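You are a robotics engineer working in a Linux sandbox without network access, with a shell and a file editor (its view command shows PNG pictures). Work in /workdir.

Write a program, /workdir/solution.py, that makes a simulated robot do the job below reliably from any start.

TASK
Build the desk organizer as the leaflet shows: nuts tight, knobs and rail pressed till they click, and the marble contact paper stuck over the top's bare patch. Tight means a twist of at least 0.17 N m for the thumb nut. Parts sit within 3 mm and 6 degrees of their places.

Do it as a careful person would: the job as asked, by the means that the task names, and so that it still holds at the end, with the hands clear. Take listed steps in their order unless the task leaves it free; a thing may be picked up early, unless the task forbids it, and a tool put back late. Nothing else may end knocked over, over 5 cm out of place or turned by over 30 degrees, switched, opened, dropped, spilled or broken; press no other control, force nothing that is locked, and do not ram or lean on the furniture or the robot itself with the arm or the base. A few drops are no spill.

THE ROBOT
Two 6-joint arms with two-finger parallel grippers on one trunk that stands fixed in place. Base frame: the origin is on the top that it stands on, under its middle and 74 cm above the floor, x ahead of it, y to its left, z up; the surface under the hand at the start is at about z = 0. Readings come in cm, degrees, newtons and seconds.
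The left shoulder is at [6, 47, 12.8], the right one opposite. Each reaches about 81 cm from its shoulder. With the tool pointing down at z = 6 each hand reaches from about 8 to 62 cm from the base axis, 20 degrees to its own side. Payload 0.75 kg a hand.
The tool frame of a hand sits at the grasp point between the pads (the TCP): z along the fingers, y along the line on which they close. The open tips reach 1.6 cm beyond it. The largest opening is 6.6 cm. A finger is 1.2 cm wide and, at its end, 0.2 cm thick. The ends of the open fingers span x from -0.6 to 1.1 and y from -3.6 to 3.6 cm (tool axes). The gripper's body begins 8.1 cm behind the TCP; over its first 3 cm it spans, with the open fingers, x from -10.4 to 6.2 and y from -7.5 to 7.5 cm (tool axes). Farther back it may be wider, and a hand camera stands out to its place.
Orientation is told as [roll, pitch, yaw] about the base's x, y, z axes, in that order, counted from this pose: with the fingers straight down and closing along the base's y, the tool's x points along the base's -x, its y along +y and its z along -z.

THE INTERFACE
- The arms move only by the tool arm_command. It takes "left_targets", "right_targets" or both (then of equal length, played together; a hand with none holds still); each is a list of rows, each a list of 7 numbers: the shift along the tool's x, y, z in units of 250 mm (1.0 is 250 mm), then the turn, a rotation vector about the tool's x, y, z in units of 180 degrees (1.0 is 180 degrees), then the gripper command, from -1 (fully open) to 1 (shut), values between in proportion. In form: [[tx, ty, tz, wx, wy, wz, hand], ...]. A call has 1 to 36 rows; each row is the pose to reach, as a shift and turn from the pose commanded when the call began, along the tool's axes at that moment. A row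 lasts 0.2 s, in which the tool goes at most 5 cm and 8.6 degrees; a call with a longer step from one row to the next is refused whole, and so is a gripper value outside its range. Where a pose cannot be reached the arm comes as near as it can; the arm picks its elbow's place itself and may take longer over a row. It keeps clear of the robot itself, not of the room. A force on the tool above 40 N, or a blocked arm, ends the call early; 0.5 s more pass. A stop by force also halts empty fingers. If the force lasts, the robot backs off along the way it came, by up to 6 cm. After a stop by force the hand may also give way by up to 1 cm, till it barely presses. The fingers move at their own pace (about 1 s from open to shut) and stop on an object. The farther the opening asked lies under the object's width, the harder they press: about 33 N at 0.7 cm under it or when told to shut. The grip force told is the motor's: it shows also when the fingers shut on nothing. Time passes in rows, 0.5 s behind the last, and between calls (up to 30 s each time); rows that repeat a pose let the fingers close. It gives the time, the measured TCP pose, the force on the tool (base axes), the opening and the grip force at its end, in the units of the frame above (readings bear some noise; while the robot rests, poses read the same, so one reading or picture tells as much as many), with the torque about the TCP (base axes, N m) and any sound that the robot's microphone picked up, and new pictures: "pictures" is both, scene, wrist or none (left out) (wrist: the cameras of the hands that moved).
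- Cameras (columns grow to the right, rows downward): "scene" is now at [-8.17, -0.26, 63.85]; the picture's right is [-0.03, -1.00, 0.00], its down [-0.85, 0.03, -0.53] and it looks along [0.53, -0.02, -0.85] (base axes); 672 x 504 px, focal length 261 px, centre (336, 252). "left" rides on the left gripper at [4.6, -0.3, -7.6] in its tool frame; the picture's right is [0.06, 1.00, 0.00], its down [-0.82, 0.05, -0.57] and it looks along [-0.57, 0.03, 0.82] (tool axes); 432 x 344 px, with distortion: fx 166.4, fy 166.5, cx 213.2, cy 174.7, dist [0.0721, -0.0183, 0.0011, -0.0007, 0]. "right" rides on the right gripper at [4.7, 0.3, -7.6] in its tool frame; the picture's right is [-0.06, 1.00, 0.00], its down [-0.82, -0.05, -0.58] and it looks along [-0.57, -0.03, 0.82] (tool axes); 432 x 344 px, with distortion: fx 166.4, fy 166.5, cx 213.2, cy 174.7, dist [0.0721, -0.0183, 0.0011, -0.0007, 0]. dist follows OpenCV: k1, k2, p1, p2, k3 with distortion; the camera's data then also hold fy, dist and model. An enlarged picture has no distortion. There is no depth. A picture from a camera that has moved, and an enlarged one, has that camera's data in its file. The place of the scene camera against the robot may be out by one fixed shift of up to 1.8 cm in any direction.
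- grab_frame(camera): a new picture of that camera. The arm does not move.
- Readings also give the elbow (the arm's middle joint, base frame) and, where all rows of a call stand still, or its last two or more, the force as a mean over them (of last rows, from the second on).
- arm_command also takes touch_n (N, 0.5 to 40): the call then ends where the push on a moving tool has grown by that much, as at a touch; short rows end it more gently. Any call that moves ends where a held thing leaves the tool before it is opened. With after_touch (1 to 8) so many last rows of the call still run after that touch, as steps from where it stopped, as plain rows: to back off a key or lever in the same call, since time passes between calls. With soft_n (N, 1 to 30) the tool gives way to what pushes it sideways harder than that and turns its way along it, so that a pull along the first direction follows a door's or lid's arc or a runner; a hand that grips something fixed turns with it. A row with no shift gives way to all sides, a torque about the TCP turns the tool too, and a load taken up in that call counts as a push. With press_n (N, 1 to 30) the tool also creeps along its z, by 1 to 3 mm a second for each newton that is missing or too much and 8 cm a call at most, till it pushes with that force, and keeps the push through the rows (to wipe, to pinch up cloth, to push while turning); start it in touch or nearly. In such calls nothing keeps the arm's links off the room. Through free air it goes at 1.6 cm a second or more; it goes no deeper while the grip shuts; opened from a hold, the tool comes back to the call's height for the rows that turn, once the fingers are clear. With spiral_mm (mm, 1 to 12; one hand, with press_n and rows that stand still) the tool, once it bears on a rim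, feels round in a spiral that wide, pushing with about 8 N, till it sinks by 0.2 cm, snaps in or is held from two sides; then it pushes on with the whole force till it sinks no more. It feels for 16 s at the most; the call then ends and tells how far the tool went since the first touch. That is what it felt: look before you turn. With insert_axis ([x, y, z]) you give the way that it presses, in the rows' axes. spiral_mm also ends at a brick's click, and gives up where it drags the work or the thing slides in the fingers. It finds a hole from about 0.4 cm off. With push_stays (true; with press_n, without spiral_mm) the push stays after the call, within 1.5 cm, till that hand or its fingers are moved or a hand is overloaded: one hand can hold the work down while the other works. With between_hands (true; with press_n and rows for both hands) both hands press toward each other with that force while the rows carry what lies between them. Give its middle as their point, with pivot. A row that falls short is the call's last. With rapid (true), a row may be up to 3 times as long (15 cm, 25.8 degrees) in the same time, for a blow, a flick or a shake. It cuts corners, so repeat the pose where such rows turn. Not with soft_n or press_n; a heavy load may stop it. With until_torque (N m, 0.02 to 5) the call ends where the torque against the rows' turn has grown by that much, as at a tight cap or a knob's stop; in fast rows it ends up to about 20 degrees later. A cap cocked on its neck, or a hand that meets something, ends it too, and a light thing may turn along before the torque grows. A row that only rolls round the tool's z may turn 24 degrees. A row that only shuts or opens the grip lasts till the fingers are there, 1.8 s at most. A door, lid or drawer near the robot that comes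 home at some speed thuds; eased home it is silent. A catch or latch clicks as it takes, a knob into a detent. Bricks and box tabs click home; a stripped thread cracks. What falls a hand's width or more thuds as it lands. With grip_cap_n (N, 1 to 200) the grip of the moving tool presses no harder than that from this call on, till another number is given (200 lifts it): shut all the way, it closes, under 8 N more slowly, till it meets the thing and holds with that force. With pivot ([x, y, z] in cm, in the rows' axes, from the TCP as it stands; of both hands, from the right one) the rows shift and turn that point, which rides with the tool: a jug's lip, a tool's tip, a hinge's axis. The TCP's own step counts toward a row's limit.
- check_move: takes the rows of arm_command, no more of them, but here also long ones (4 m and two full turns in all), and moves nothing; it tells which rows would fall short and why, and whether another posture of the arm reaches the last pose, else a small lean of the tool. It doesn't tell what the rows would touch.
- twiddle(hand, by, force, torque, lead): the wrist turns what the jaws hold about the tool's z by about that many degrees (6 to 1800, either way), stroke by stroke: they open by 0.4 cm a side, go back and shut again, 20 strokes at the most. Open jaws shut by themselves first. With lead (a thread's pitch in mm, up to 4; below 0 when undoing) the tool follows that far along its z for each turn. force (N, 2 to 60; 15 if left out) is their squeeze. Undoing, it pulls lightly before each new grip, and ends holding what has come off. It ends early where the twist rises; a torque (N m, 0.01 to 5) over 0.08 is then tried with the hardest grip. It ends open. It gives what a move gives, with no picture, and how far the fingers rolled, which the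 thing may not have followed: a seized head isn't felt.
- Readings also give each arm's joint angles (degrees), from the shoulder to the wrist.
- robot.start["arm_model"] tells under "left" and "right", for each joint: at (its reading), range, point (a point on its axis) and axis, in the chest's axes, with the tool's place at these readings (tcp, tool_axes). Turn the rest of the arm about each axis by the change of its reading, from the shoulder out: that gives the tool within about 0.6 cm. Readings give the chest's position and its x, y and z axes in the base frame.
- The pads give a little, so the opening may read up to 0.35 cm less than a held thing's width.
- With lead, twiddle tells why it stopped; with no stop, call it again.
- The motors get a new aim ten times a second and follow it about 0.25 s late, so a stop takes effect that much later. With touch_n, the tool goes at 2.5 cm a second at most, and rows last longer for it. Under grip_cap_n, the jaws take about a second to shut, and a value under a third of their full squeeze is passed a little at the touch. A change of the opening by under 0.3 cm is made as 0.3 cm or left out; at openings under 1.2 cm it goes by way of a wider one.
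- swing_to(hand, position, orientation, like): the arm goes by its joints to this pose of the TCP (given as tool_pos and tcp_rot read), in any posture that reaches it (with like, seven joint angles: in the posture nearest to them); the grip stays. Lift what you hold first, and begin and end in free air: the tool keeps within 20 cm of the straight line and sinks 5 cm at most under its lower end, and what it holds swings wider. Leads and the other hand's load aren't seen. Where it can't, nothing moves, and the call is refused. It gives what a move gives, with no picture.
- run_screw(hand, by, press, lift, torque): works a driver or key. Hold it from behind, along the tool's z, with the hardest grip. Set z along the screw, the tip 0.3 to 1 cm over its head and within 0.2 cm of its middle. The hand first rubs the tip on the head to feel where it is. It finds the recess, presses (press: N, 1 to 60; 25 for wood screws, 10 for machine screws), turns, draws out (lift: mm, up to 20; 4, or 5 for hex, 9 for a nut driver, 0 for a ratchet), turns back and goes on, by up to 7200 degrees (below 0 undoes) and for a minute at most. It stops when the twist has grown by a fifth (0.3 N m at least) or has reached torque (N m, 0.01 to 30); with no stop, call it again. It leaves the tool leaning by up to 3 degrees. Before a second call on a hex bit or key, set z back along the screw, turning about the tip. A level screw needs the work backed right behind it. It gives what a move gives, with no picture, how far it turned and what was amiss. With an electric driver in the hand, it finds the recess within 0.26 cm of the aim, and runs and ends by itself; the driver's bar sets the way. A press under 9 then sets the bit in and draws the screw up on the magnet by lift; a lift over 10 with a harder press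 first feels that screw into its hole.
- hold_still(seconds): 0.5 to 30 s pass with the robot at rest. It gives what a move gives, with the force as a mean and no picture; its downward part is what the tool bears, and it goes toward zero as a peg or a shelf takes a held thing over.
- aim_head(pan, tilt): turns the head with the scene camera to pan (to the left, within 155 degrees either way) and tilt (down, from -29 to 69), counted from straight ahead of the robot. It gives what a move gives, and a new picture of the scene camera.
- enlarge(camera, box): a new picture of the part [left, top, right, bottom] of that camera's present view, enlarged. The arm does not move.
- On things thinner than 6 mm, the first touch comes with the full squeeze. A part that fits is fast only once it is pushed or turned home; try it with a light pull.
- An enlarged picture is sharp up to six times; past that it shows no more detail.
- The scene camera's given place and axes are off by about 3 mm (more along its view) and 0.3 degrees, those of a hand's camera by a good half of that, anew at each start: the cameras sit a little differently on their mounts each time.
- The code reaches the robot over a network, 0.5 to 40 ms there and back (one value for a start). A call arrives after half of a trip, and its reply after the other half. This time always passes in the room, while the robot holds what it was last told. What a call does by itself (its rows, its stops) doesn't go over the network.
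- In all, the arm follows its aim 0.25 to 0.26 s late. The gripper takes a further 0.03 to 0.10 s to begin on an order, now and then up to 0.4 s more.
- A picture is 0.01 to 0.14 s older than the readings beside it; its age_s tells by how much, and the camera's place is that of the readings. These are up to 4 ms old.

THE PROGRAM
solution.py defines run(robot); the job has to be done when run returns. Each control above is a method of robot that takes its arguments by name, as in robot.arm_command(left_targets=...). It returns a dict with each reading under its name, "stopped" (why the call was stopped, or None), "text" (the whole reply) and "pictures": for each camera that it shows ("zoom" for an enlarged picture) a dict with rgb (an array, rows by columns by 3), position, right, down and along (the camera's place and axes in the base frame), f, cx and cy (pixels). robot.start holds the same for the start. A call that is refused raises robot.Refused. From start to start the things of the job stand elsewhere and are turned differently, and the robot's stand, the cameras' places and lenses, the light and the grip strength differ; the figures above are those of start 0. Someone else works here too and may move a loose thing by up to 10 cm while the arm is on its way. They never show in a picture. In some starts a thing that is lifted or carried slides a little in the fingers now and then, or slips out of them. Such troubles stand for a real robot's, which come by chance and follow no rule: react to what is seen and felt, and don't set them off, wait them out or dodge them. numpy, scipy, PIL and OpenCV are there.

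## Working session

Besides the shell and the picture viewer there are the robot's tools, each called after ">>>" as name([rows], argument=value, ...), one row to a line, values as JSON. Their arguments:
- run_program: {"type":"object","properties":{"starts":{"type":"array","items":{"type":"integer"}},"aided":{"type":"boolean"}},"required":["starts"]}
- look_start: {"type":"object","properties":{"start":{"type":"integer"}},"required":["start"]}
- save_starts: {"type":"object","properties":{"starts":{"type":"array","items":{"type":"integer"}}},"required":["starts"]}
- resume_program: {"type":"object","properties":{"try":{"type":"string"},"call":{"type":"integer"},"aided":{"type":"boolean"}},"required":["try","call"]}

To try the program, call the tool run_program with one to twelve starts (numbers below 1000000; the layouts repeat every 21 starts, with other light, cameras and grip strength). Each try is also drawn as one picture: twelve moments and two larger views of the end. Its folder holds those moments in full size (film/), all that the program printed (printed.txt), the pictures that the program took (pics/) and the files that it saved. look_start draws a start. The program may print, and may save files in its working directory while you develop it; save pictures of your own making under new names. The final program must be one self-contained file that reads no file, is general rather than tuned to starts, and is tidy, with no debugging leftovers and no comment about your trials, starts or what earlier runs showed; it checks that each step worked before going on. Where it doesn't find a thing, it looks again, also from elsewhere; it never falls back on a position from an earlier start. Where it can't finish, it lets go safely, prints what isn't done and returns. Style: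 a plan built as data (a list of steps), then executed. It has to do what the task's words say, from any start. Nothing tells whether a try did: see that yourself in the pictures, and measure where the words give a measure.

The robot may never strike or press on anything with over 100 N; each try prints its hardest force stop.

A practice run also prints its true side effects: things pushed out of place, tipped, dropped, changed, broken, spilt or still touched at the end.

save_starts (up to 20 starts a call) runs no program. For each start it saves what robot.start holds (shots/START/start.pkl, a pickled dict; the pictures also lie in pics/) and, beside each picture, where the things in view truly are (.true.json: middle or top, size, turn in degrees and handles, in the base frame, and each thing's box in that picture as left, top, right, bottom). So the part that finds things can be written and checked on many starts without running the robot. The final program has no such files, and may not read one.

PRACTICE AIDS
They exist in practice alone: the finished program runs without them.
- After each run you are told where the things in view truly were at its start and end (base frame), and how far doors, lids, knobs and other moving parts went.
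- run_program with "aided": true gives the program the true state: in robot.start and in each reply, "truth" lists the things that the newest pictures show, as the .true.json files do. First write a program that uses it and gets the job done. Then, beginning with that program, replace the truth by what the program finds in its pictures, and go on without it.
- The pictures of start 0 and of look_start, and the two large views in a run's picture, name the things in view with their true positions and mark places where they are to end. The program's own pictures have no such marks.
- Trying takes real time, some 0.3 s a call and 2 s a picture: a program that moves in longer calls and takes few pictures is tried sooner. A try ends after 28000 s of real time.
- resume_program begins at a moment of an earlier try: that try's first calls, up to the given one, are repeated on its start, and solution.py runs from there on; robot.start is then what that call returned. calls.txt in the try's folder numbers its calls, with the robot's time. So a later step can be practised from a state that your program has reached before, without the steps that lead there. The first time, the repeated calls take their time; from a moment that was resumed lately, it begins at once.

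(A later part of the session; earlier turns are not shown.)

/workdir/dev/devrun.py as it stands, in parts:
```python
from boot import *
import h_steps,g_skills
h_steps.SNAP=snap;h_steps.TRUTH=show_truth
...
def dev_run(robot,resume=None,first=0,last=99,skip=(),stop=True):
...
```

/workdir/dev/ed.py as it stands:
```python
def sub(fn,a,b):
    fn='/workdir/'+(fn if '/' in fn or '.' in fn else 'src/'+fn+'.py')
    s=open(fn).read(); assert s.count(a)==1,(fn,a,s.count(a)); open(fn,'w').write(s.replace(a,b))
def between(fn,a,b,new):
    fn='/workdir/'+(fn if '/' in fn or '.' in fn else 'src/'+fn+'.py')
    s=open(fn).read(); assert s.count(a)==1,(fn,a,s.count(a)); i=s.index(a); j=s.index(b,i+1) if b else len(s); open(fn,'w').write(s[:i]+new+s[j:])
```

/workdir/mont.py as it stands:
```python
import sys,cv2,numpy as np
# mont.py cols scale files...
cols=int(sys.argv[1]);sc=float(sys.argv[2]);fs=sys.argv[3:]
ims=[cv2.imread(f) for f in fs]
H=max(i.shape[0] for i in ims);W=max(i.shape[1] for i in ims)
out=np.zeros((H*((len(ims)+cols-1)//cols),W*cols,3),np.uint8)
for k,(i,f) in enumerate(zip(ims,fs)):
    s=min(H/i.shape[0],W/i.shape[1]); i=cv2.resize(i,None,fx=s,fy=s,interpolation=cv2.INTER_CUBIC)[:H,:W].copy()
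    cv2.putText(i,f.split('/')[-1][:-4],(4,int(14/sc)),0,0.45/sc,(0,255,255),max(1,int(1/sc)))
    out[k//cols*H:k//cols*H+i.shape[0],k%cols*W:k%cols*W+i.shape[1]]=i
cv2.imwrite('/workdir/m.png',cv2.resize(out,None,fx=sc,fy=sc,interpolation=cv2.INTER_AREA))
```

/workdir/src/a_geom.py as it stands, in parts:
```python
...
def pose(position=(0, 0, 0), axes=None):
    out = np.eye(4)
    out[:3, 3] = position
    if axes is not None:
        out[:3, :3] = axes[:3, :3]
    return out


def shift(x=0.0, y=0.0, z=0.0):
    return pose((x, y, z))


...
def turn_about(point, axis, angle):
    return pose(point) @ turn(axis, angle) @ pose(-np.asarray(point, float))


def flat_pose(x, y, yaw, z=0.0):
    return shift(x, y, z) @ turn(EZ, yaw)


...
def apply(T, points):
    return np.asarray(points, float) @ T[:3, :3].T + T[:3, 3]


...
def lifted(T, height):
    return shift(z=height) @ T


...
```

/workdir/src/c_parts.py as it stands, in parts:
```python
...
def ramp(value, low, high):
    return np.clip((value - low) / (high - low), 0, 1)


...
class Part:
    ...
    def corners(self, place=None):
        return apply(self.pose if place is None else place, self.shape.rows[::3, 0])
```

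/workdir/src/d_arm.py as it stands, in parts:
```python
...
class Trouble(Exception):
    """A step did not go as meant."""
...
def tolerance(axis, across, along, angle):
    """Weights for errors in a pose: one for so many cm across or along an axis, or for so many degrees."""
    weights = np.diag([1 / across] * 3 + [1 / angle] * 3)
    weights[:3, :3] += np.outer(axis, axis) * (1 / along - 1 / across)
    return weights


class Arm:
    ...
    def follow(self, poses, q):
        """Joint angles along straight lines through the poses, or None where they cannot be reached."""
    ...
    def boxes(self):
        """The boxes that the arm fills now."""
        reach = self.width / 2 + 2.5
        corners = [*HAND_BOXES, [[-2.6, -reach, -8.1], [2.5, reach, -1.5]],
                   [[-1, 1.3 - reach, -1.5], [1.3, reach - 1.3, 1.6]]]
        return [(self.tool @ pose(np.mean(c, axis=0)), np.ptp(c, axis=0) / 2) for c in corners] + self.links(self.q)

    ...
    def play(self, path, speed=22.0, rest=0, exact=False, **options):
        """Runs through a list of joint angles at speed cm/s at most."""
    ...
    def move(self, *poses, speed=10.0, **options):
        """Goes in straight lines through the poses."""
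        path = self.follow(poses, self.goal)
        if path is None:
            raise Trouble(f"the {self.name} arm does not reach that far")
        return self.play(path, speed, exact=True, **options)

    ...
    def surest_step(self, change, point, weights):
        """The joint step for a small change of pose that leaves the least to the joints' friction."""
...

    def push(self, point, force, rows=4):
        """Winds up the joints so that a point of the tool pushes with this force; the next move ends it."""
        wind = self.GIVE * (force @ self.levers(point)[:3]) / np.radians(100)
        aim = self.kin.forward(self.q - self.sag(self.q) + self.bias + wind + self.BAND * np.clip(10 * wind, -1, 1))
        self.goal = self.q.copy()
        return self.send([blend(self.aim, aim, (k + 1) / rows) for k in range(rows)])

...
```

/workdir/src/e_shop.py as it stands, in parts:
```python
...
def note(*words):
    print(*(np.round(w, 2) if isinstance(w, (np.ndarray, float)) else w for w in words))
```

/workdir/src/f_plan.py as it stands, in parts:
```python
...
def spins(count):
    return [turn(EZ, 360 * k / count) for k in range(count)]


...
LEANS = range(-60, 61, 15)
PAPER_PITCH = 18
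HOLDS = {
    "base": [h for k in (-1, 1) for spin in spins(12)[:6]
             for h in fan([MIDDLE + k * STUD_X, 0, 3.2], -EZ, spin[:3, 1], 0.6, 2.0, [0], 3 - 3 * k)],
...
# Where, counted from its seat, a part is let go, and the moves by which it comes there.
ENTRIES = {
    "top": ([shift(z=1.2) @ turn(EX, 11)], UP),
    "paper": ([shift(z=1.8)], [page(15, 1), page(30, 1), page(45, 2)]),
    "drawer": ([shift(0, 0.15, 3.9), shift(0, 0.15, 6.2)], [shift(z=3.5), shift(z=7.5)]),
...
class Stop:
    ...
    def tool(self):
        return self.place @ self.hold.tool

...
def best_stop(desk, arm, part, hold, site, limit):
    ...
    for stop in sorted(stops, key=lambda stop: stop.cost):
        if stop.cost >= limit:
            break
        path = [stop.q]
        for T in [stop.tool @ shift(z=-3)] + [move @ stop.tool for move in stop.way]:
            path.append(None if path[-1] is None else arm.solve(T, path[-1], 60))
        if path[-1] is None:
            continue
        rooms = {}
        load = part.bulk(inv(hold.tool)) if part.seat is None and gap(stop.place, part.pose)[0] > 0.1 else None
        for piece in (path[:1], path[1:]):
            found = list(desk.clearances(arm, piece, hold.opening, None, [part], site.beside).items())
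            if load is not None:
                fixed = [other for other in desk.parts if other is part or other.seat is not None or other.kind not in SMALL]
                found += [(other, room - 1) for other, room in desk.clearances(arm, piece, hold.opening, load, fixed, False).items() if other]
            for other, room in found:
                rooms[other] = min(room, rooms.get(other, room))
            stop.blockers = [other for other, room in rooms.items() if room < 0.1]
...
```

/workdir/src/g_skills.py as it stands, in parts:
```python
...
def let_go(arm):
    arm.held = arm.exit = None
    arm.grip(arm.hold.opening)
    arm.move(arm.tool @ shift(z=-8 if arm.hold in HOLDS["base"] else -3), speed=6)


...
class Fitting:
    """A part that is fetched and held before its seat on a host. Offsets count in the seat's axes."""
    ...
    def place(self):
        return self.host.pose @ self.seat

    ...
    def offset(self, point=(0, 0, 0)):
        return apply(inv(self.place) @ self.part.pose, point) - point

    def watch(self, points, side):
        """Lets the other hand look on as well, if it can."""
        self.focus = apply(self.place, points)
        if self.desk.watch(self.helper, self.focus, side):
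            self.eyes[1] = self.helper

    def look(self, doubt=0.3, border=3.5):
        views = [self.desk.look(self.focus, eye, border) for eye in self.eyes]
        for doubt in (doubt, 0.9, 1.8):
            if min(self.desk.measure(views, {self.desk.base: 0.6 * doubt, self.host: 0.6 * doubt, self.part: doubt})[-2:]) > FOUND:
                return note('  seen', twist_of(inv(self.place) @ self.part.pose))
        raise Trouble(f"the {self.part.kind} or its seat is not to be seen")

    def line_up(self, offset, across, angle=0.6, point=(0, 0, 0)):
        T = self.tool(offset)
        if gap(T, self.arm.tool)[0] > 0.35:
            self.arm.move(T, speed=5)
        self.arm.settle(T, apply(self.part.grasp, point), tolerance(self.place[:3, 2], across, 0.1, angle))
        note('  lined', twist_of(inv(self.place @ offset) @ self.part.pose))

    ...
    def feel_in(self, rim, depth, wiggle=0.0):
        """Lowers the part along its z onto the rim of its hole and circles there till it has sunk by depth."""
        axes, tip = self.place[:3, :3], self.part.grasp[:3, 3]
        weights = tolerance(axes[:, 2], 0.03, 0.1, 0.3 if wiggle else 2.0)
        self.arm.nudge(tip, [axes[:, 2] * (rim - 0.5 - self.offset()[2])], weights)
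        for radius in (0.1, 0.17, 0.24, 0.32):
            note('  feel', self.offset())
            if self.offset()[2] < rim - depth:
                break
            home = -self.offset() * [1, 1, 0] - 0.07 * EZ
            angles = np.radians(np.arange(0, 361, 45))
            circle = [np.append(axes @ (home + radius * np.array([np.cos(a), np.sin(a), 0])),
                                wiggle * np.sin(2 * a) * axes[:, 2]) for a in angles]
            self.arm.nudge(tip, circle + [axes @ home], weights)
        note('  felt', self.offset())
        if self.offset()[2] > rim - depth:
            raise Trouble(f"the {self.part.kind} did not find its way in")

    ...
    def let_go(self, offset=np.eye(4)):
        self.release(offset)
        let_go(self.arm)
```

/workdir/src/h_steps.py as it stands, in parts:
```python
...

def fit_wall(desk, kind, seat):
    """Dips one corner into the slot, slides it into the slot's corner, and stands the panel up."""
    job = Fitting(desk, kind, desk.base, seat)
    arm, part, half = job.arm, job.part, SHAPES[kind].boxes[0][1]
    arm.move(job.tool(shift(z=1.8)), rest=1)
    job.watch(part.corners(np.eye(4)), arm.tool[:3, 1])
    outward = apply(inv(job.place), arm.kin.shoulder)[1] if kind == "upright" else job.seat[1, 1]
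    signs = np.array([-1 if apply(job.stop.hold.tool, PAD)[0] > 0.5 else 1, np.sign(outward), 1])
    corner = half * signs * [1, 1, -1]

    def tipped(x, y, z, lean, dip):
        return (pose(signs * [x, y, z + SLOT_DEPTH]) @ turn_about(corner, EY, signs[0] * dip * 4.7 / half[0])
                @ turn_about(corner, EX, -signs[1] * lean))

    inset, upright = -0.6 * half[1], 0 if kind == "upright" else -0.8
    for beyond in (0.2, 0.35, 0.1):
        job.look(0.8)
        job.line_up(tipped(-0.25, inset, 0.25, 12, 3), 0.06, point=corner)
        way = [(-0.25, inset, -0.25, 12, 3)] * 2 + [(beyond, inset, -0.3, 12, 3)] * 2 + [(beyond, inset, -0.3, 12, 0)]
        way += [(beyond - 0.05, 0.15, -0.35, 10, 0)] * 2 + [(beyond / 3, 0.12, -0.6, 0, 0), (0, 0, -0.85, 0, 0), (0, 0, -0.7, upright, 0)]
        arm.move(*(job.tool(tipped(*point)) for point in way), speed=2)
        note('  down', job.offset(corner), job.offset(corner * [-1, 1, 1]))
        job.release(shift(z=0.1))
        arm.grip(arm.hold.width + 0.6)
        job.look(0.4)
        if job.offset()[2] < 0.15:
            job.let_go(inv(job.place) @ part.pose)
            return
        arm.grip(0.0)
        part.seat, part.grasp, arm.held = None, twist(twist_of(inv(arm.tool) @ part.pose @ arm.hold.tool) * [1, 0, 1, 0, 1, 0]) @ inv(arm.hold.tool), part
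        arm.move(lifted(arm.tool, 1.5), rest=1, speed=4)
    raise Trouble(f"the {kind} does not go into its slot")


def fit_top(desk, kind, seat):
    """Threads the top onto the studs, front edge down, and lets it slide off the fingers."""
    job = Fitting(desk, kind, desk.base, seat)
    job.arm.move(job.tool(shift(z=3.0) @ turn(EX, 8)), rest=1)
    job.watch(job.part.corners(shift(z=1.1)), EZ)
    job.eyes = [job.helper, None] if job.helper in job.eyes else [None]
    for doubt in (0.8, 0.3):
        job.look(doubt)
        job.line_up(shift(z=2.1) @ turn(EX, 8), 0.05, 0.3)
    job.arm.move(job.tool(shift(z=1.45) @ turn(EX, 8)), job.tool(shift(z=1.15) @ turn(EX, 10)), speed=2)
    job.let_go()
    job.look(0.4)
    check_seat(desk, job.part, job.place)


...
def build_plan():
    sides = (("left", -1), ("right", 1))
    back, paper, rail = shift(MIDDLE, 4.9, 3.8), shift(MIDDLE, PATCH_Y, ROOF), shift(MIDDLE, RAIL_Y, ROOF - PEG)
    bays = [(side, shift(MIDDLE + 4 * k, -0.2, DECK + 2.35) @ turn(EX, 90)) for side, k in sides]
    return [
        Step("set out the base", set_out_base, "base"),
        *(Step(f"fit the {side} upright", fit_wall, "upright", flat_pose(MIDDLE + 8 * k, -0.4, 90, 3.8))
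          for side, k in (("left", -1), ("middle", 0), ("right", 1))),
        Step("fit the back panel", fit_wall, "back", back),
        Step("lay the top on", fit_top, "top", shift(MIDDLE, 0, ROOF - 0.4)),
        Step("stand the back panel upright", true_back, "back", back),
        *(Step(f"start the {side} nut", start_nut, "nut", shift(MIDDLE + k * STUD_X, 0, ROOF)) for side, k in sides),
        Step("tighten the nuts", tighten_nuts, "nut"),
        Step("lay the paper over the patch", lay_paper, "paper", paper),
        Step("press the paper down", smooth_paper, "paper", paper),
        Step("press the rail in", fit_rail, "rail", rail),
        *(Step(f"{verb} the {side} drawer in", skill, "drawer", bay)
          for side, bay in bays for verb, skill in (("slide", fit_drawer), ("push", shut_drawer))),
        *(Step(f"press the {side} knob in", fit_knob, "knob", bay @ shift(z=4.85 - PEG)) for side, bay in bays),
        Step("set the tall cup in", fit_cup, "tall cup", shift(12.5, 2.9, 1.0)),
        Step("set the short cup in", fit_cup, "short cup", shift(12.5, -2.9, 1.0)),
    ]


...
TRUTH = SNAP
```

View /workdir/m.png

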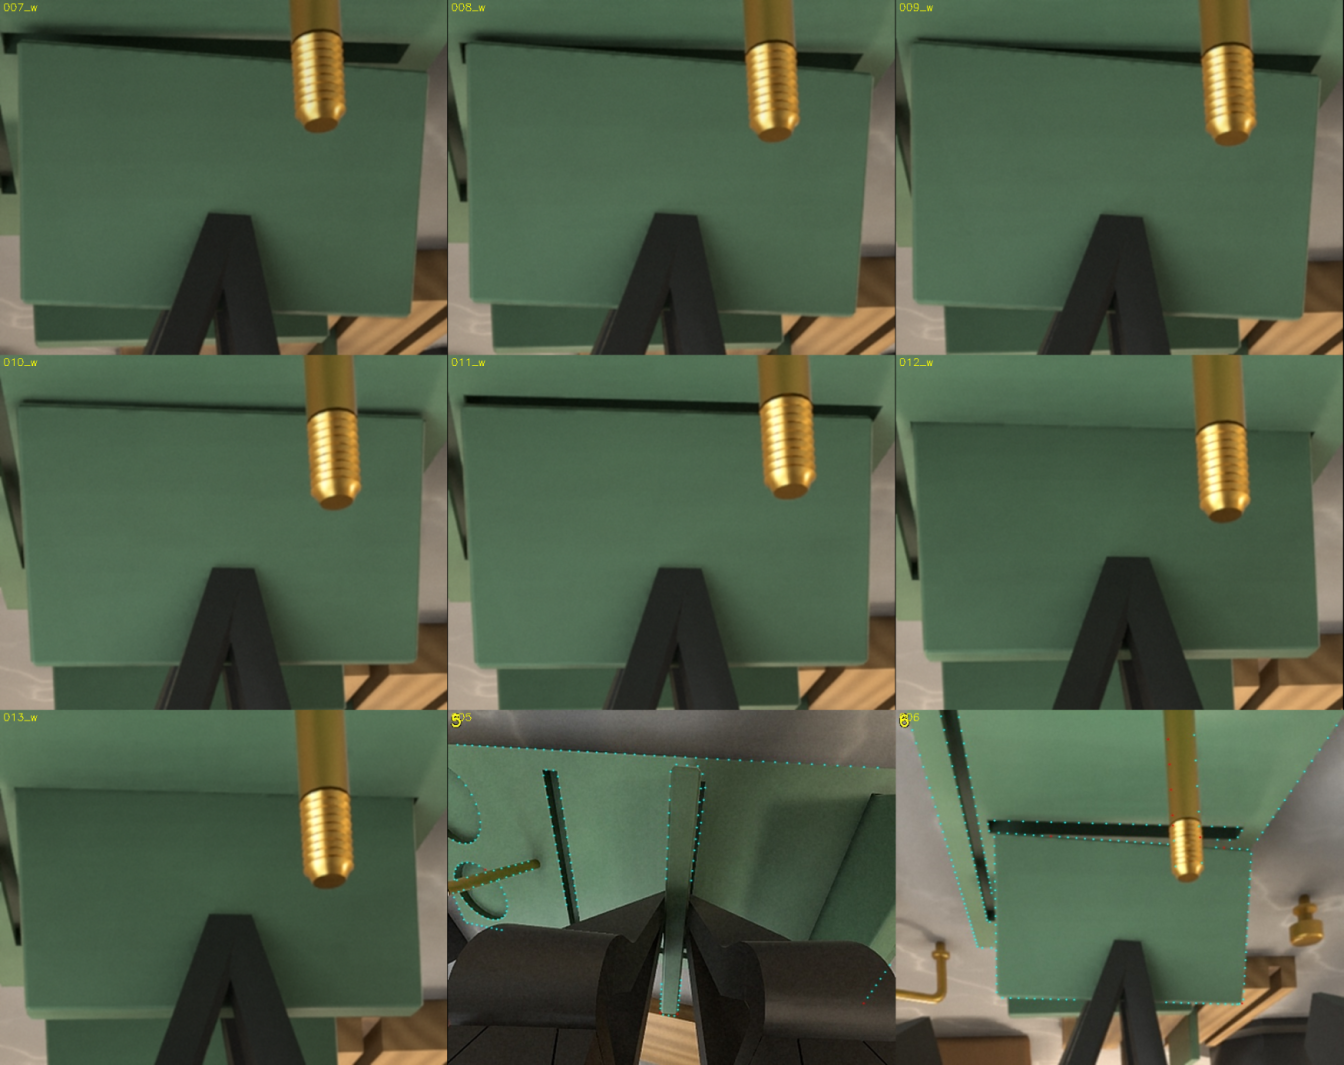

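```bash
cd /workdir/dev; cat > /tmp/e.py <<'EOF'
from ed import *
between('h_steps','def fit_wall(','def fit_top(','''def fit_wall(desk, kind, seat):
    """Dips one corner into the slot, draws it against the slot's side and then its end, and lowers the other corner."""
    job = Fitting(desk, kind, desk.base, seat)
    arm, half = job.arm, SHAPES[kind].boxes[0][1]
    signs = np.array([-1 if apply(job.stop.hold.tool, PAD)[0] > 0.5 else 1, np.sign(job.stop.spin[1, 1]), 1])
    corner = half * signs * [1, 1, -1]

    def tipped(x, y, z, lean, dip):
        return (pose(signs * [x, y, z + SLOT_DEPTH]) @ turn_about(corner, EY, signs[0] * dip)
                @ turn_about(corner, EX, -signs[1] * lean))

    dip, inset = (4, -0.3) if kind == "upright" else (3, -0.2)
    arm.move(job.tool(tipped(-0.45, inset, 1.5, WALL_LEAN, dip)), rest=1)
    job.watch(job.part.corners(shift(z=0.8)), job.place[:3, 1])
    for beyond in (0.3, 0.45, 0.2, 0.35):
        for doubt, height in ((0.9, 0.5), (0.3, 0.2)):
            job.look(doubt)
            job.line_up(tipped(-0.45, inset, height, WALL_LEAN, dip), 0.08, point=corner)
        way = [(-0.45, inset, -0.3, WALL_LEAN, dip)] + [(-0.45, beyond, -0.5, WALL_LEAN, dip)] * 2 + [(-0.45, 0.2, -0.75, 1, dip)]
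        way += [(0.4, 0.05, -0.7, 0, dip)] * 2 + [(0.25, 0, -0.8, 0, 0), (0, 0, -0.95, 0, 0), (0, 0, -0.7, -0.8 * (kind == "back"), 0)]
        for point in way:
            arm.move(job.tool(tipped(*point)), speed=2)
            note('    way', point, (job.offset(corner) - SLOT_DEPTH * EZ) * signs)
        job.look(0.6)
        note('  down', job.offset(corner) * signs, job.offset(corner * [-1, 1, 1]) * signs)
        if max(job.offset(corner * [k, 1, 1])[2] for k in (-1, 1)) < 0.3:
            return job.let_go()
        TRUTH(desk, kind)
        arm.move(lifted(arm.tool, 1.5), job.tool(tipped(-0.45, inset, 1.0, WALL_LEAN, dip)), rest=1, speed=4)
    raise Trouble(f"the {kind} does not go into its slot")


''')
sub('h_steps','''flat_pose(MIDDLE + 8 * k, -0.4, 90, 3.8))''','''flat_pose(MIDDLE + 8 * k, -0.4, -90 if k < 0 else 90, 3.8))''')
sub('f_plan','''ENTRIES = {
''','''ENTRIES = {
    **dict.fromkeys(("upright", "back"), (spins(1), [shift(z=2) @ turn_about(-2.8 * EZ, EX, -WALL_LEAN), shift(z=3.5)])),
''')
sub('f_plan','PAPER_PITCH = 18\n','PAPER_PITCH = 18\nWALL_LEAN = 18\n')
sub('g_skills','''    arm.move(arm.tool @ shift(z=-8 if arm.hold in HOLDS["base"] else -3), speed=6)''','''    arm.back_off(8 if arm.hold in HOLDS["base"] else 3)''')
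sub('d_arm','''    def push(self''','''    def back_off(self, distance):
        """Draws the hand back along its fingers, as straight as the arm can."""
        path = self.follow([self.tool @ shift(z=-distance)], self.goal)
        change = np.append(-distance * self.tool[:3, 2], np.zeros(3))
        self.play(path or [self.q + self.surest_step(change, TIP, tolerance(EZ, 0.2, 0.2, 3))], 6)

    def push(self''')
sub('g_skills','(0.1, 0.17, 0.24, 0.32)','(0.2, 0.3, 0.4, 0.5)')
sub('g_skills','- 0.07 * EZ','- 0.1 * EZ')
EOF
PYTHONPATH=. python3 /tmp/e.py; python3 fake.py 0 3 13 14 7 19; cd ..; cat > solution.py <<'EOF'
import sys;sys.path.insert(0,'/workdir/dev')
from devrun import *
def run(robot): dev_run(robot)
EOF
cat > notes.sh <<'EOF'
# notes.sh FROM TO RUN...
a=$1;b=$2;shift;shift
for d in "$@"; do echo == $d; awk -v a=$a -v b=$b 'BEGIN{k=a} /^####/{k=$2} k>=a&&k<=b' runs/$d/notes.txt | grep -vE '^cal|^errors|\[fit|^(left|right)_|^chest|^head|  measure|^ *~|^ *\^|^$|Traceback|devrun|step.skill|raise Tr' | sed 's/  */ /g;s/\[ /[/g;s/ \]/]/g;s/\b0\./\./g' | cut -c1-170; done
EOF
```

```text
0 <32,1,-87:11> papeR4 drawR5 PARK:knob draw*R4 sim 653 cpu 28
3 <32,-2,-88:11> draw*R7 sim 618 cpu 22
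13 <28,2,-90:15> papeR9 PARK:drawer papeR5 knobR4 sim 627 cpu 17
14 <31,-4,-90:13> 
   !!fit the back panel: Trouble('the left arm does not reach that far')
 topL5 drawR7 PARK:knob drawR8 PARK:short cup drawR4 sim 611 cpu 21
7 <28,-2,-91:12> nutR4 sim 616 cpu 19
19 <32,1,-91:10> papeR8 PARK:rail papeR4 sim 618 cpu 16
```

```bash
cd /workdir/dev; cat > /tmp/e.py <<'EOF'
from ed import *
sub('f_plan','''        rooms = {}
''','''        stop.cost += 5 * ramp(min(q[2] for q in path), 36, 22) ** 2
        rooms = {}
''')
EOF
PYTHONPATH=. python3 /tmp/e.py; python3 fake.py 14 16 9
```

```text
14 <31,-4,-90:13> topL5 drawR7 PARK:knob drawR8 PARK:short cup drawR4 sim 635 cpu 22
16 <23,1,86:14> <23,1,-90:57> <22,-4,-75:63> <21,-5,-60:17> <30,1,-45:9> baseR5 PARK:drawer [8s] papeR8 drawR13 PARK:tall cup drawR9 PARK:short cup drawR5 [7s] (R4) (R5) sim 711 cpu 27
9 <25,4,-106:15> papeL9 draw*R5 sim 645 cpu 18
```

>>> run_program(starts=[0,3,13,14,19,16], aided=true)

```text
start 0: the program ran to its end; ended at 199 s after 174 calls; force stops 0; side effects: none; picture: runs/014_start0/film.png
truly, at the start (base frame, cm): organizer base middle [32.0, 0.7, 4.2], turned -87.0 degrees; short upright middle [27.4, 40.1, 3.6], turned -81.0 degrees; short upright middle [29.4, 27.7, 3.6], turned -81.0 degrees; short upright middle [32.9, 34.6, 3.6], turned -81.0 degrees; back panel middle [37.5, 35.4, 3.6], turned -81.0 degrees; top panel middle [42.0, 36.1, 6.6], turned -81.0 degrees; little drawer middle [48.3, -28.7, 4.9], turned 103.0 degrees; little drawer middle [32.0, -45.2, 4.9], turned -179.0 degrees; tall cup middle [16.0, -27.1, 4.5], turned -104.0 degrees; short cup middle [8.9, -7.8, 2.3], turned -84.0 degrees; marble contact paper middle [35.8,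 -26.8, 6.0], turned -98.0 degrees; thumb nut middle [22.2, -8.1, 1.1], turned 173.0 degrees; thumb nut middle [63.0, -26.9, 1.1], turned 103.0 degrees; drawer knob middle [53.0, 30.0, 1.3], turned 25.0 degrees; drawer knob middle [19.3, 10.4, 1.3], turned 72.0 degrees; brass rail middle [49.3, -5.3, 2.1], turned 46.0 degrees
truly, at the end (base frame, cm): organizer base middle [32.3, 0.5, 4.2], turned -87.0 degrees; short upright middle [32.1, -4.2, 3.8], turned -177.0 degrees; short upright middle [31.4, 11.8, 3.8], turned -177.0 degrees; short upright middle [31.7, 3.9, 3.8], turned 3.0 degrees; back panel middle [37.1, 4.1, 3.8], turned -87.0 degrees; top panel middle [32.2, 3.9, 7.0], turned -87.0 degrees; little drawer middle [48.3, -28.7, 4.9], turned 103.0 degrees; little drawer middle [32.0, -45.2, 4.9], turned -179.0 degrees; tall cup middle [16.0, -27.1, 4.5], turned -104.0 degrees; short cup middle [8.9, -7.8, 2.3], turned -84.0 degrees; marble contact paper middle [35.8, -26.8, 6.0], turned -98.0 degrees; thumb nut middle [22.2, -8.1, 1.1], turned 173.0 degrees; thumb nut middle [63.0, -26.9, 1.1], turned 103.0 degrees; drawer knob middle [53.0, 30.0, 1.3], turned 25.0 degrees; drawer knob middle [19.3, 10.4, 1.3], turned 72.0 degrees; brass rail middle [49.3, -5.3, 2.1], turned 46.0 degrees
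6 stand the back panel upright FAILED Trouble('the back is out of reach') call 172

start 3: the program ran to its end; ended at 220 s after 211 calls; force stops 0; side effects: org back is still touched; picture: runs/014_start3/film.png
truly, at the start (base frame, cm): organizer base middle [31.5, -1.7, 4.2], turned -88.0 degrees; short upright middle [19.4, 37.2, 3.6], turned -106.0 degrees; short upright middle [16.0, 25.1, 3.6], turned -106.0 degrees; short upright middle [22.1, 29.9, 3.6], turned -106.0 degrees; back panel middle [26.6, 28.6, 3.6], turned -106.0 degrees; top panel middle [31.0, 27.4, 6.6], turned -106.0 degrees; little drawer middle [55.2, -21.9, 4.9], turned 141.0 degrees; little drawer middle [19.9, -41.1, 4.9], turned 102.0 degrees; tall cup middle [34.6, -52.6, 4.5], turned 68.0 degrees; short cup middle [19.3, -14.1, 2.3], turned -174.0 degrees; marble contact paper middle [26.9, -34.3, 6.0], turned -93.0 degrees; thumb nut middle [48.2, -18.3, 1.1], turned -2.0 degrees; thumb nut middle [42.7, -15.9, 1.1], turned -92.0 degrees; drawer knob middle [47.3, 33.3, 1.3], turned 178.0 degrees; drawer knob middle [48.0, 26.1, 1.3], turned 138.0 degrees; brass rail middle [45.4, -2.5, 3.2], turned -91.0 degrees
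truly, at the end (base frame, cm): organizer base middle [31.8, -2.4, 4.2], turned -88.0 degrees; short upright middle [31.0, 9.0, 3.8], turned 2.0 degrees; short upright middle [31.2, 1.0, 3.8], turned 2.0 degrees; short upright middle [31.5, -7.0, 3.8], turned -178.0 degrees; back panel middle [37.2, 1.3, 5.4], turned -88.0 degrees; top panel middle [31.0, 27.4, 6.6], turned -106.0 degrees; little drawer middle [55.2, -21.9, 4.9], turned 141.0 degrees; little drawer middle [19.9, -41.1, 4.9], turned 102.0 degrees; tall cup middle [34.6, -52.6, 4.5], turned 68.0 degrees; short cup middle [19.3, -14.1, 2.3], turned -174.0 degrees; marble contact paper middle [26.9, -34.3, 6.0], turned -93.0 degrees; thumb nut middle [48.2, -18.3, 1.1], turned -2.0 degrees; thumb nut middle [42.7, -15.9, 1.1], turned -92.0 degrees; drawer knob middle [48.0, 26.1, 1.3], turned 138.0 degrees; brass rail middle [45.4, -2.5, 3.2], turned -91.0 degrees; fittings block middle [43.6, -2.5, 0.9], turned -91.0 degrees
4 fit the back panel FAILED Trouble('the back does not go into its slot') call 209

start 13: the program ran to its end; ended at 244 s after 207 calls; force stops 0; side effects: org nut1 is still touched; picture: runs/014_start13/film.png
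truly, at the start (base frame, cm): organizer base middle [28.0, 1.7, 4.2], turned -90.0 degrees; short upright middle [32.2, 39.8, 3.6], turned -98.0 degrees; short upright middle [30.5, 27.3, 3.6], turned -98.0 degrees; short upright middle [35.9, 32.9, 3.6], turned -98.0 degrees; back panel middle [40.5, 32.3, 3.6], turned -98.0 degrees; top panel middle [45.0, 31.7, 6.6], turned -98.0 degrees; little drawer middle [37.7, -43.3, 4.9], turned 107.0 degrees; little drawer middle [57.5, -21.6, 4.9], turned -156.0 degrees; tall cup middle [18.9, -28.2, 4.5], turned -131.0 degrees; short cup middle [23.2, -45.0, 2.3], turned 3.0 degrees; marble contact paper middle [39.4, -28.7, 6.0], turned -81.0 degrees; thumb nut middle [27.4, -17.7, 1.1], turned -162.0 degrees; thumb nut middle [21.1, -35.9, 1.1], turned 21.0 degrees; drawer knob middle [44.6, -9.1, 1.3], turned -157.0 degrees; drawer knob middle [43.2, -13.7, 1.3], turned 177.0 degrees; brass rail middle [46.8, 0.6, 2.1], turned -115.0 degrees
truly, at the end (base frame, cm): organizer base middle [27.9, 0.9, 4.2], turned -90.0 degrees; short upright middle [27.4, -3.8, 3.8], turned 180.0 degrees; short upright middle [27.5, 12.3, 3.8], turned 180.0 degrees; short upright middle [27.5, 4.2, 3.8], turned 0.0 degrees; back panel middle [32.6, 4.3, 3.8], turned -90.0 degrees; top panel middle [28.0, 4.3, 7.0], turned -90.0 degrees; little drawer middle [37.7, -43.3, 4.9], turned 107.0 degrees; little drawer middle [57.5, -21.6, 4.9], turned -156.0 degrees; tall cup middle [18.9, -28.2, 4.5], turned -131.0 degrees; short cup middle [23.2, -45.0, 2.3], turned 3.0 degrees; marble contact paper middle [39.4, -28.7, 6.0], turned -81.0 degrees; thumb nut middle [28.0, 14.5, 9.0], turned -99.0 degrees; thumb nut middle [21.1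, -35.9, 1.1], turned 21.0 degrees; drawer knob middle [44.6, -9.1, 1.3], turned -157.0 degrees; drawer knob middle [43.2, -13.7, 1.3], turned 177.0 degrees; brass rail middle [46.8, 0.6, 2.1], turned -115.0 degrees
7 start the left nut FAILED Trouble('the nut did not find its way in') call 205

start 14: the program ran to its end; ended at 236 s after 201 calls; force stops 0; side effects: none; picture: runs/014_start14/film.png
truly, at the start (base frame, cm): organizer base middle [31.4, -3.8, 4.2], turned -90.0 degrees; short upright middle [16.4, 35.3, 3.6], turned -88.0 degrees; short upright middle [16.8, 22.7, 3.6], turned -88.0 degrees; short upright middle [21.2, 29.2, 3.6], turned -88.0 degrees; back panel middle [25.8, 29.4, 3.6], turned -88.0 degrees; top panel middle [30.4, 29.5, 6.6], turned -88.0 degrees; little drawer middle [57.6, -33.7, 4.9], turned -129.0 degrees; little drawer middle [32.5, -52.9, 4.9], turned 53.0 degrees; tall cup middle [19.3, -46.9, 4.5], turned 14.0 degrees; short cup middle [17.7, -8.8, 2.3], turned 51.0 degrees; marble contact paper middle [39.7, -31.6, 6.0], turned -74.0 degrees; thumb nut middle [27.5, -38.5, 1.1], turned -134.0 degrees; thumb nut middle [24.8, -31.4, 1.1], turned 79.0 degrees; drawer knob middle [49.8, -28.6, 1.3], turned 179.0 degrees; drawer knob middle [19.4, 8.2, 1.3], turned -71.0 degrees; brass rail middle [45.7, 11.1, 2.1], turned -35.0 degrees
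truly, at the end (base frame, cm): organizer base middle [31.8, -4.3, 4.2], turned -90.0 degrees; short upright middle [31.3, 7.1, 3.8], turned 0.0 degrees; short upright middle [31.3, -0.9, 3.8], turned 0.0 degrees; short upright middle [31.4, -8.9, 3.8], turned -180.0 degrees; back panel middle [36.7, -0.8, 3.8], turned 90.0 degrees; top panel middle [31.8, -0.8, 7.8], turned -90.0 degrees; little drawer middle [57.6, -33.7, 4.9], turned -129.0 degrees; little drawer middle [32.5, -52.9, 4.9], turned 53.0 degrees; tall cup middle [19.3, -46.9, 4.5], turned 14.0 degrees; short cup middle [17.7, -8.8, 2.3], turned 51.0 degrees; marble contact paper middle [39.7, -31.6, 6.0], turned -74.0 degrees; thumb nut middle [27.5, -38.5, 1.1], turned -134.0 degrees; thumb nut middle [24.8, -31.4, 1.1], turned 79.0 degrees; drawer knob middle [49.8, -28.6, 1.3], turned 179.0 degrees; drawer knob middle [19.4, 8.2, 1.3], turned -71.0 degrees; brass rail middle [38.0, 21.9, 2.1], turned -121.0 degrees
5 lay the top on FAILED Trouble('the top sits 5 mm and 2 degrees off its place') call 199

start 19: the program ran to its end; ended at 270 s after 228 calls; force stops 0; side effects: none; picture: runs/014_start19/film.png
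truly, at the start (base frame, cm): organizer base middle [31.5, 0.8, 4.2], turned -91.0 degrees; short upright middle [29.9, 36.9, 3.6], turned -91.0 degrees; short upright middle [29.7, 24.3, 3.6], turned -91.0 degrees; short upright middle [34.4, 30.6, 3.6], turned -91.0 degrees; back panel middle [39.0, 30.5, 3.6], turned -91.0 degrees; top panel middle [43.6, 30.4, 6.6], turned -91.0 degrees; little drawer middle [15.7, -29.5, 4.9], turned -153.0 degrees; little drawer middle [65.1, -36.9, 4.9], turned -175.0 degrees; tall cup middle [53.7, -32.7, 4.5], turned -44.0 degrees; short cup middle [47.5, -11.8, 2.3], turned -142.0 degrees; marble contact paper middle [39.1, -27.4, 6.0], turned -75.0 degrees; thumb nut middle [28.7, -23.2, 1.1], turned -126.0 degrees; thumb nut middle [24.8, -32.1, 1.1], turned -1.0 degrees; drawer knob middle [24.7, 30.0, 1.3], turned -50.0 degrees; drawer knob middle [53.7, 12.2, 1.3], turned -175.0 degrees; brass rail middle [16.5, 3.4, 2.1], turned -105.0 degrees
truly, at the end (base frame, cm): organizer base middle [31.9, 0.3, 4.2], turned -91.0 degrees; short upright middle [31.5, -4.3, 3.8], turned 179.0 degrees; short upright middle [31.7, 11.7, 3.8], turned 179.0 degrees; short upright middle [31.6, 3.7, 3.8], turned -1.0 degrees; back panel middle [36.7, 3.7, 3.8], turned -91.0 degrees; top panel middle [32.0, 3.8, 8.1], turned -91.0 degrees; little drawer middle [15.7, -29.5, 4.9], turned -153.0 degrees; little drawer middle [65.1, -36.9, 4.9], turned -175.0 degrees; tall cup middle [53.7, -32.7, 4.5], turned -44.0 degrees; short cup middle [47.5, -11.8, 2.3], turned -142.0 degrees; marble contact paper middle [39.1, -27.4, 6.0], turned -75.0 degrees; thumb nut middle [28.7, -23.2, 1.1], turned -126.0 degrees; thumb nut middle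 [24.8, -32.1, 1.1], turned -1.0 degrees; drawer knob middle [24.7, 30.0, 1.3], turned -50.0 degrees; drawer knob middle [53.7, 12.2, 1.3], turned -175.0 degrees; brass rail middle [16.5, 3.4, 2.1], turned -105.0 degrees
base [31.97   0.518] -90.76027097364441 true [31.5  0.8] -91.0
5 lay the top on FAILED Trouble('the top sits 8 mm and 8 degrees off its place') call 226

start 16: the program ran to its end; ended at 117 s after 71 calls; force stops 0; side effects: none; picture: runs/014_start16/film.png
truly, at the start (base frame, cm): organizer base middle [22.9, 0.6, 4.2], turned 86.0 degrees; short upright middle [26.5, 40.6, 3.6], turned -85.0 degrees; short upright middle [27.6, 28.1, 3.6], turned -85.0 degrees; short upright middle [31.6, 34.7, 3.6], turned -85.0 degrees; back panel middle [36.2, 35.1, 3.6], turned -85.0 degrees; top panel middle [40.8, 35.5, 6.6], turned -85.0 degrees; little drawer middle [37.9, -14.6, 4.9], turned -38.0 degrees; little drawer middle [43.5, -40.9, 4.9], turned 155.0 degrees; tall cup middle [0.8, -12.6, 4.5], turned 65.0 degrees; short cup middle [11.1, -7.8, 2.3], turned 89.0 degrees; marble contact paper middle [26.0, -31.0, 6.0], turned -75.0 degrees; thumb nut middle [19.2, -45.5, 1.1], turned -43.0 degrees; thumb nut middle [44.1, -31.1, 1.1], turned 135.0 degrees; drawer knob middle [35.8, -26.6, 1.3], turned 156.0 degrees; drawer knob middle [18.6, -20.7, 1.3], turned -148.0 degrees; brass rail middle [40.3, 12.1, 2.1], turned -90.0 degrees
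truly, at the end (base frame, cm): organizer base middle [18.0, -10.7, 5.0], turned 9.0 degrees; short upright middle [26.5, 40.6, 3.6], turned -85.0 degrees; short upright middle [27.6, 28.1, 3.6], turned -85.0 degrees; short upright middle [31.6, 34.7, 3.6], turned -85.0 degrees; back panel middle [36.2, 35.1, 3.6], turned -85.0 degrees; top panel middle [40.8, 35.5, 6.6], turned -85.0 degrees; little drawer middle [44.4, -17.5, 4.9], turned -1.0 degrees; little drawer middle [43.5, -40.9, 4.9], turned 155.0 degrees; tall cup middle [-2.6, -13.8, 4.5], turned 84.0 degrees; short cup middle [0.2, -10.6, 2.3], turned 106.0 degrees; marble contact paper middle [26.0, -31.0, 6.0], turned -75.0 degrees; thumb nut middle [19.2, -45.5, 1.1], turned -43.0 degrees; thumb nut middle [44.1, -31.1, 1.1], turned 135.0 degrees; drawer knob middle [35.8, -26.6, 1.3], turned 156.0 degrees; drawer knob middle [18.6, -20.7, 1.3], turned -148.0 degrees; brass rail middle [40.3, 12.1, 2.1], turned -90.0 degrees
base [22.581  0.462] 86.47679519783605 true [22.9  0.6] 86.0
0 set out the base FAILED Trouble('the base is not where it was put') call 69
```

```bash
cd /workdir; sh notes.sh 1 4 014_start{0,3,13,14,19} | grep -E "==|down" | tr '\n' ' ' | sed 's/==/\n==/g'; echo; sh notes.sh 4 4 014_start3 | grep -v lined | head -30;  sh notes.sh 5 7 014_start{0,13,14,19} | grep -v "File\|gripp"
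```

```text
== 014_start0  down [.07 -.22 -.01] [.07 -.11 -.02]  down [-.06 .09 .11] [-.06 .12 .19]  down [.05 .08 .04] [.05 .06 -.03]  down [-.05 .06 .3] [-.05 .05 -.04] 
== 014_start3  down [-.03 -.2 .2] [-.03 -.12 .18]  down [.04 .1 .03] [.04 .11 -.08]  down [.06 .01 .05] [.07 .07 -.05]  down [.03 .07 .86] [.04 .01 .39]  down [-.06 .04 .41] [-.06 .02 .67]  down [.03 .12 .59] [.03 .05 .61]  down [.86 -.04 1.22] [.86 .01 .72] 
== 014_start13  down [-.16 -.22 .15] [-.16 -.16 .11]  down [.06 .11 .07] [.06 .05 -.04]  down [.05 .04 .04] [.05 .03 -.11]  down [-.06 .12 .2] [-.06 .06 -.] 
== 014_start14  down [-.03 -.14 -.02] [-.03 -.06 .05]  down [-.03 .19 .1] [-.03 .19 .11]  down [-.04 .1 .29] [-.04 .1 .26]  down [.38 -.05 .29] [.38 .01 -.07] 
== 014_start19  down [-.12 -.21 .14] [-.12 -.22 .1]  down [-.12 .15 -.04] [-.12 .15 .01]  down [.06 .09 -.07] [.06 .03 -.11]  down [-.44 .05 .51] [-.44 -.04 .41]  down [.08 .07 .23] [.08 .03 -.02] 
== 014_start3
#### 4 fit the back panel call 107 t 127.5
leg back True left 1.55 .4 [35.76 -8.36 133.1 -.41 53.97 -69.61] [54.61 34.93 69.93 -.4 73.88 -31.73] []
 gripped back .3 [-.11 .04 -.28 -.91 -.35 .1]
 seen [-.47 .88 2.46 -17.36 3.25 .49]
 seen [-.49 .53 1.24 -18.13 3.4 .16]
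 way (-.45, -.2, -.3, 18, 3) [-.47 -.17 -.12]
 way (-.45, .3, -.5, 18, 3) [-.29 .15 -.13]
 way (-.45, .3, -.5, 18, 3) [-.29 .16 -.13]
 way (-.45, .2, -.75, 1, 3) [-.25 .1 -.69]
 way (.4, .05, -.7, 0, 3) [.13 .37 -.57]
 way (.4, .05, -.7, 0, 3) [.14 .38 -.59]
 way (.25, 0, -.8, 0, 0) [.23 .24 -.48]
 way (0, 0, -.95, 0, 0) [.23 .22 -.34]
 way (0, 0, -.7, -.8, 0) [.21 .21 -.27]
 seen [-.04 -.04 .62 1.62 -1.6 .25]
 down [.03 .07 .86] [.04 .01 .39]
 TRUE back [-3.53 4.83 4.1] yaw 0 tilt 2 [1.0, 7.2]
 seen [-.37 .84 2.41 -17.52 2.9 .51]
 seen [-.31 .67 1.35 -17.76 3.15 .29]
 way (-.45, -.2, -.3, 18, 3) [-.41 -.14 -.24]
 way (-.45, .45, -.5, 18, 3) [-.26 .1 -.41]
 way (-.45, .45, -.5, 18, 3) [-.25 .11 -.42]
 way (-.45, .2, -.75, 1, 3) [-.3 .05 -.67]
 way (.4, .05, -.7, 0, 3) [. .28 -.75]
 way (.4, .05, -.7, 0, 3) [.01 .28 -.75]
 way (.25, 0, -.8, 0, 0) [.32 .25 -.13]
 way (0, 0, -.95, 0, 0) [.36 .18 -.01]
 way (0, 0, -.7, -.8, 0) [.36 .15 -.02]
 seen [-.02 -.01 .54 .92 .87 .05]
== 014_start0
#### 5 lay the top on call 142 t 163.6
leg top True left 1.97 .84 [-5.61 1.95 114.2 32.77 66.84 -99.77] [30.23 56.08 57.39 69.39 110.66 -33.69] []
 seen [-.01 .11 2.87 8.55 .53 .14]
 lined [-.01 .06 .06 -.24 -.51 -.11]
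 seen [-.04 .1 2.13 7.67 -.38 -.08]
 lined [-.08 -.03 .12 -.39 -.15 -.58]
 seen [-.02 .17 -.09 -.38 -.18 -.11]
 sits top [-.02 .17 -.09 -.38 -.18 -.11]
 TRUE top [-3.4 .08 7.] yaw 0 tilt 0 [6.6, 7.4]
#### 6 stand the back panel upright call 172 t 198.2
 stop = reach_for(desk, back, [hold for x in (-5, 0, 5) for hold in touches([x, .2, .7], -EY, (45, 55, 65))], [pose(2 * outward)], lead=pose(outward))
d_arm.Trouble: the back is out of reach
 TRUE back [-3.34 4.98 3.8] yaw 0 tilt 0 [1.0, 6.6]
== 014_start13
#### 5 lay the top on call 135 t 155.0
leg top True left 2.72 .44 [7.53 13.67 98.17 31. 70.16 -102.82] [36.38 54. 61.76 69.61 105.19 -37.11] []
 seen [-.08 -.08 2.79 8.18 .49 -.14]
 lined [-.08 .02 -.09 -.04 -.34 .03]
 seen [-.12 .05 2.02 7.93 -.71 -.15]
 lined [.01 -.06 -.08 -.11 -.06 -.29]
 seen [-.05 .13 -.02 -.26 -.41 -.19]
 sits top [-.05 .13 -.02 -.26 -.41 -.19]
 TRUE top [-3.5 .1 7.] yaw 0 tilt 0 [6.6, 7.4]
#### 6 stand the back panel upright call 165 t 188.3
reach back left 3.37 [41.68 53.96 47.83 29.37 110.73 43.18] []
 TRUE back [-3.4 4.8 3.8] yaw 0 tilt 3 [1.0, 6.6]
#### 7 start the left nut call 175 t 201.7
leg nut True right 1.97 .94 [64.42 5.04 133. -45.36 28.58 90.63] [68.36 44.93 49.65 6.83 54.48 -4.23] []
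 seen [-.05 .08 1.91 -.31 3.81 -.13]
 lined [-.01 -.01 .18 -.08 -.01 -.33]
 seen [-.16 .04 1.43 -.14 6.51 -.41]
 lined [.01 .02 .21 .08 3.12 .34]
 feel [-.08 .04 1.45]
 feel [-.03 -.01 1.42]
 feel [.08 -.09 1.37]
 feel [-.15 -.08 1.29]
 felt [.27 -.17 1.2]
 job.feel_in(STUD_TOP - ROOF, .3)
d_arm.Trouble: the nut did not find its way in
 TRUE nut [-13.6 .1 9.] yaw -9 tilt 0 [8.0, 10.1]
 TRUE nut [36.8 -6.8 1.1] yaw 111 tilt 0 [.0, 2.1]
== 014_start14
#### 5 lay the top on call 155 t 179.9
leg top True left 7.38 .84 [6.6 -15.41 133.29 36.08 60.91 79.65] [34.04 60.81 47.82 73.91 108.94 147.6] ['rail']
park rail [45.7 11.1] [38. 22.5]
leg top True left 3.38 .84 [6.6 -15.41 133.29 36.08 60.91 79.65] [34.04 60.81 47.82 73.91 108.94 147.6] []
 seen [-.18 -.17 2.91 8.35 .69 -.02]
 lined [-.01 .01 -.02 -.11 .3 .]
 seen [.01 -.01 2.07 7.81 .47 .07]
 lined [.03 -.01 .02 .02 -.14 -.29]
 seen [-.09 .12 .46 -1.64 -.02 .06]
 sits top [-.09 .12 .46 -1.64 -.02 .06]
 check_seat(desk, job.part, job.place)
d_arm.Trouble: the top sits 5 mm and 2 degrees off its place
 TRUE top [-3.5 . 7.8] yaw 0 tilt 1 [7.4, 8.3]
== 014_start19
#### 5 lay the top on call 199 t 238.7
leg top True left 3.14 1.4 [-3.19 11.75 107.83 47.56 74.19 -115.03] [28.65 50.36 70.39 74.35 102.19 -41.82] []
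 seen [-.56 -.89 2.72 7.37 .69 -7.15]
 lined [-.02 -.03 . -.14 -.14 .28]
 seen [-.03 -.01 2.03 7.88 .34 -.33]
 lined [-.04 -.03 -.03 -.24 .24 .13]
 seen [-.09 .03 .81 7.54 .04 .1]
 sits top [-.09 .03 .81 7.54 .04 .1]
 check_seat(desk, job.part, job.place)
d_arm.Trouble: the top sits 8 mm and 8 degrees off its place
 TRUE top [-3.5 .04 8.1] yaw 0 tilt 12 [6.5, 9.7]
```

```bash
cd /workdir/runs; python3 ../mont.py 3 0.68 $(ls 014_start14/fits/* | tail -2) $(ls 014_start19/fits/* | tail -2|head -1) $(ls 014_start13/fits/* | tail -4|head -3); cd ..; sh notes.sh 0 0 014_start16 | grep -v trial; grep measure runs/014_start13/notes.txt | tail -5| sed 's/  */ /g'; tail -12 runs/014_start16/log.txt | cut -c1-150
```

```text
== 014_start16
#### 0 set out the base call 33 t 57.1
leg base True right 4.76 .0 [72.88 51.82 43.17 -.43 84.72 -72.23] [63.26 19.86 100.04 -.43 59.82 64.61] ['drawer']
park drawer [37.9 -14.6] [47. -18.]
 gripped drawer 4.66 [-.07 .14 -.01 -.16 -.35 .27]
leg base True right .76 .0 [72.88 51.82 43.17 -.43 84.72 -72.23] [63.26 19.86 100.04 -.43 59.82 64.61] []
 gripped base .54 [.04 . .11 .07 .89 .09]
 File "/workdir/src/h_steps.py", line 47, in set_out_base
d_arm.Trouble: the base is not where it was put
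 TRUE base [. . 5.] yaw 0 tilt 3 [.0, 10.1]
 measure nut 0.96 [105, 0] [-0.37 -0.14 0. -0. -0. 0. ]
 measure base 0.85 [4, 40] [-0.01 0.11 0. 0. -0. 0.09]
 measure nut 0.83 [66, 47] [ 0.12 -0.01 0.34 -0.37 -3.63 0.19]
 measure base 0.89 [2, 31] [-0.01 -0.03 -0. -0. 0. 0.12]
 measure nut 0.9 [63, 42] [ 0.07 -0.03 -0.06 -0.07 -6.51 0.04]
60 t105.0 enlarge {'camera': 'right', 'box': [33, 0, 432, 318]}  
61 t105.0 enlarge {'camera': 'scene', 'box': [271, 244, 447, 376]}  
62 t106.6 arm_command {'right_targets': 4}  right joints allow a turn about the tool's z of: [110.0, -230.0]
63 t107.5 arm_command {'right_targets': 2}  right joints allow a turn about the tool's z of: [110.0, -230.0]
64 t108.4 arm_command {'right_targets': 2}  right joints allow a turn about the tool's z of: [110.0, -230.0]
65 t109.4 arm_command {'right_targets': 2}  right joints allow a turn about the tool's z of: [110.0, -230.0]
66 t111.8 arm_command {'right_targets': 2}  right joints allow a turn about the tool's z of: [110.0, -230.0]
67 t113.9 arm_command {'right_targets': 8}  right joints allow a turn about the tool's z of: [110.0, -230.0]
68 t117.1 arm_command {'right_targets': 13}  right joints allow a turn about the tool's z of: [170.0, -170.0]
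69 t117.1 enlarge {'camera': 'scene', 'box': [270, 251, 448, 385]}  
70 t117.1 enlarge {'camera': 'scene', 'box': [244, 234, 473, 406]}  
71 t117.1 grab_frame {'camera': 'scene'}  taken
```

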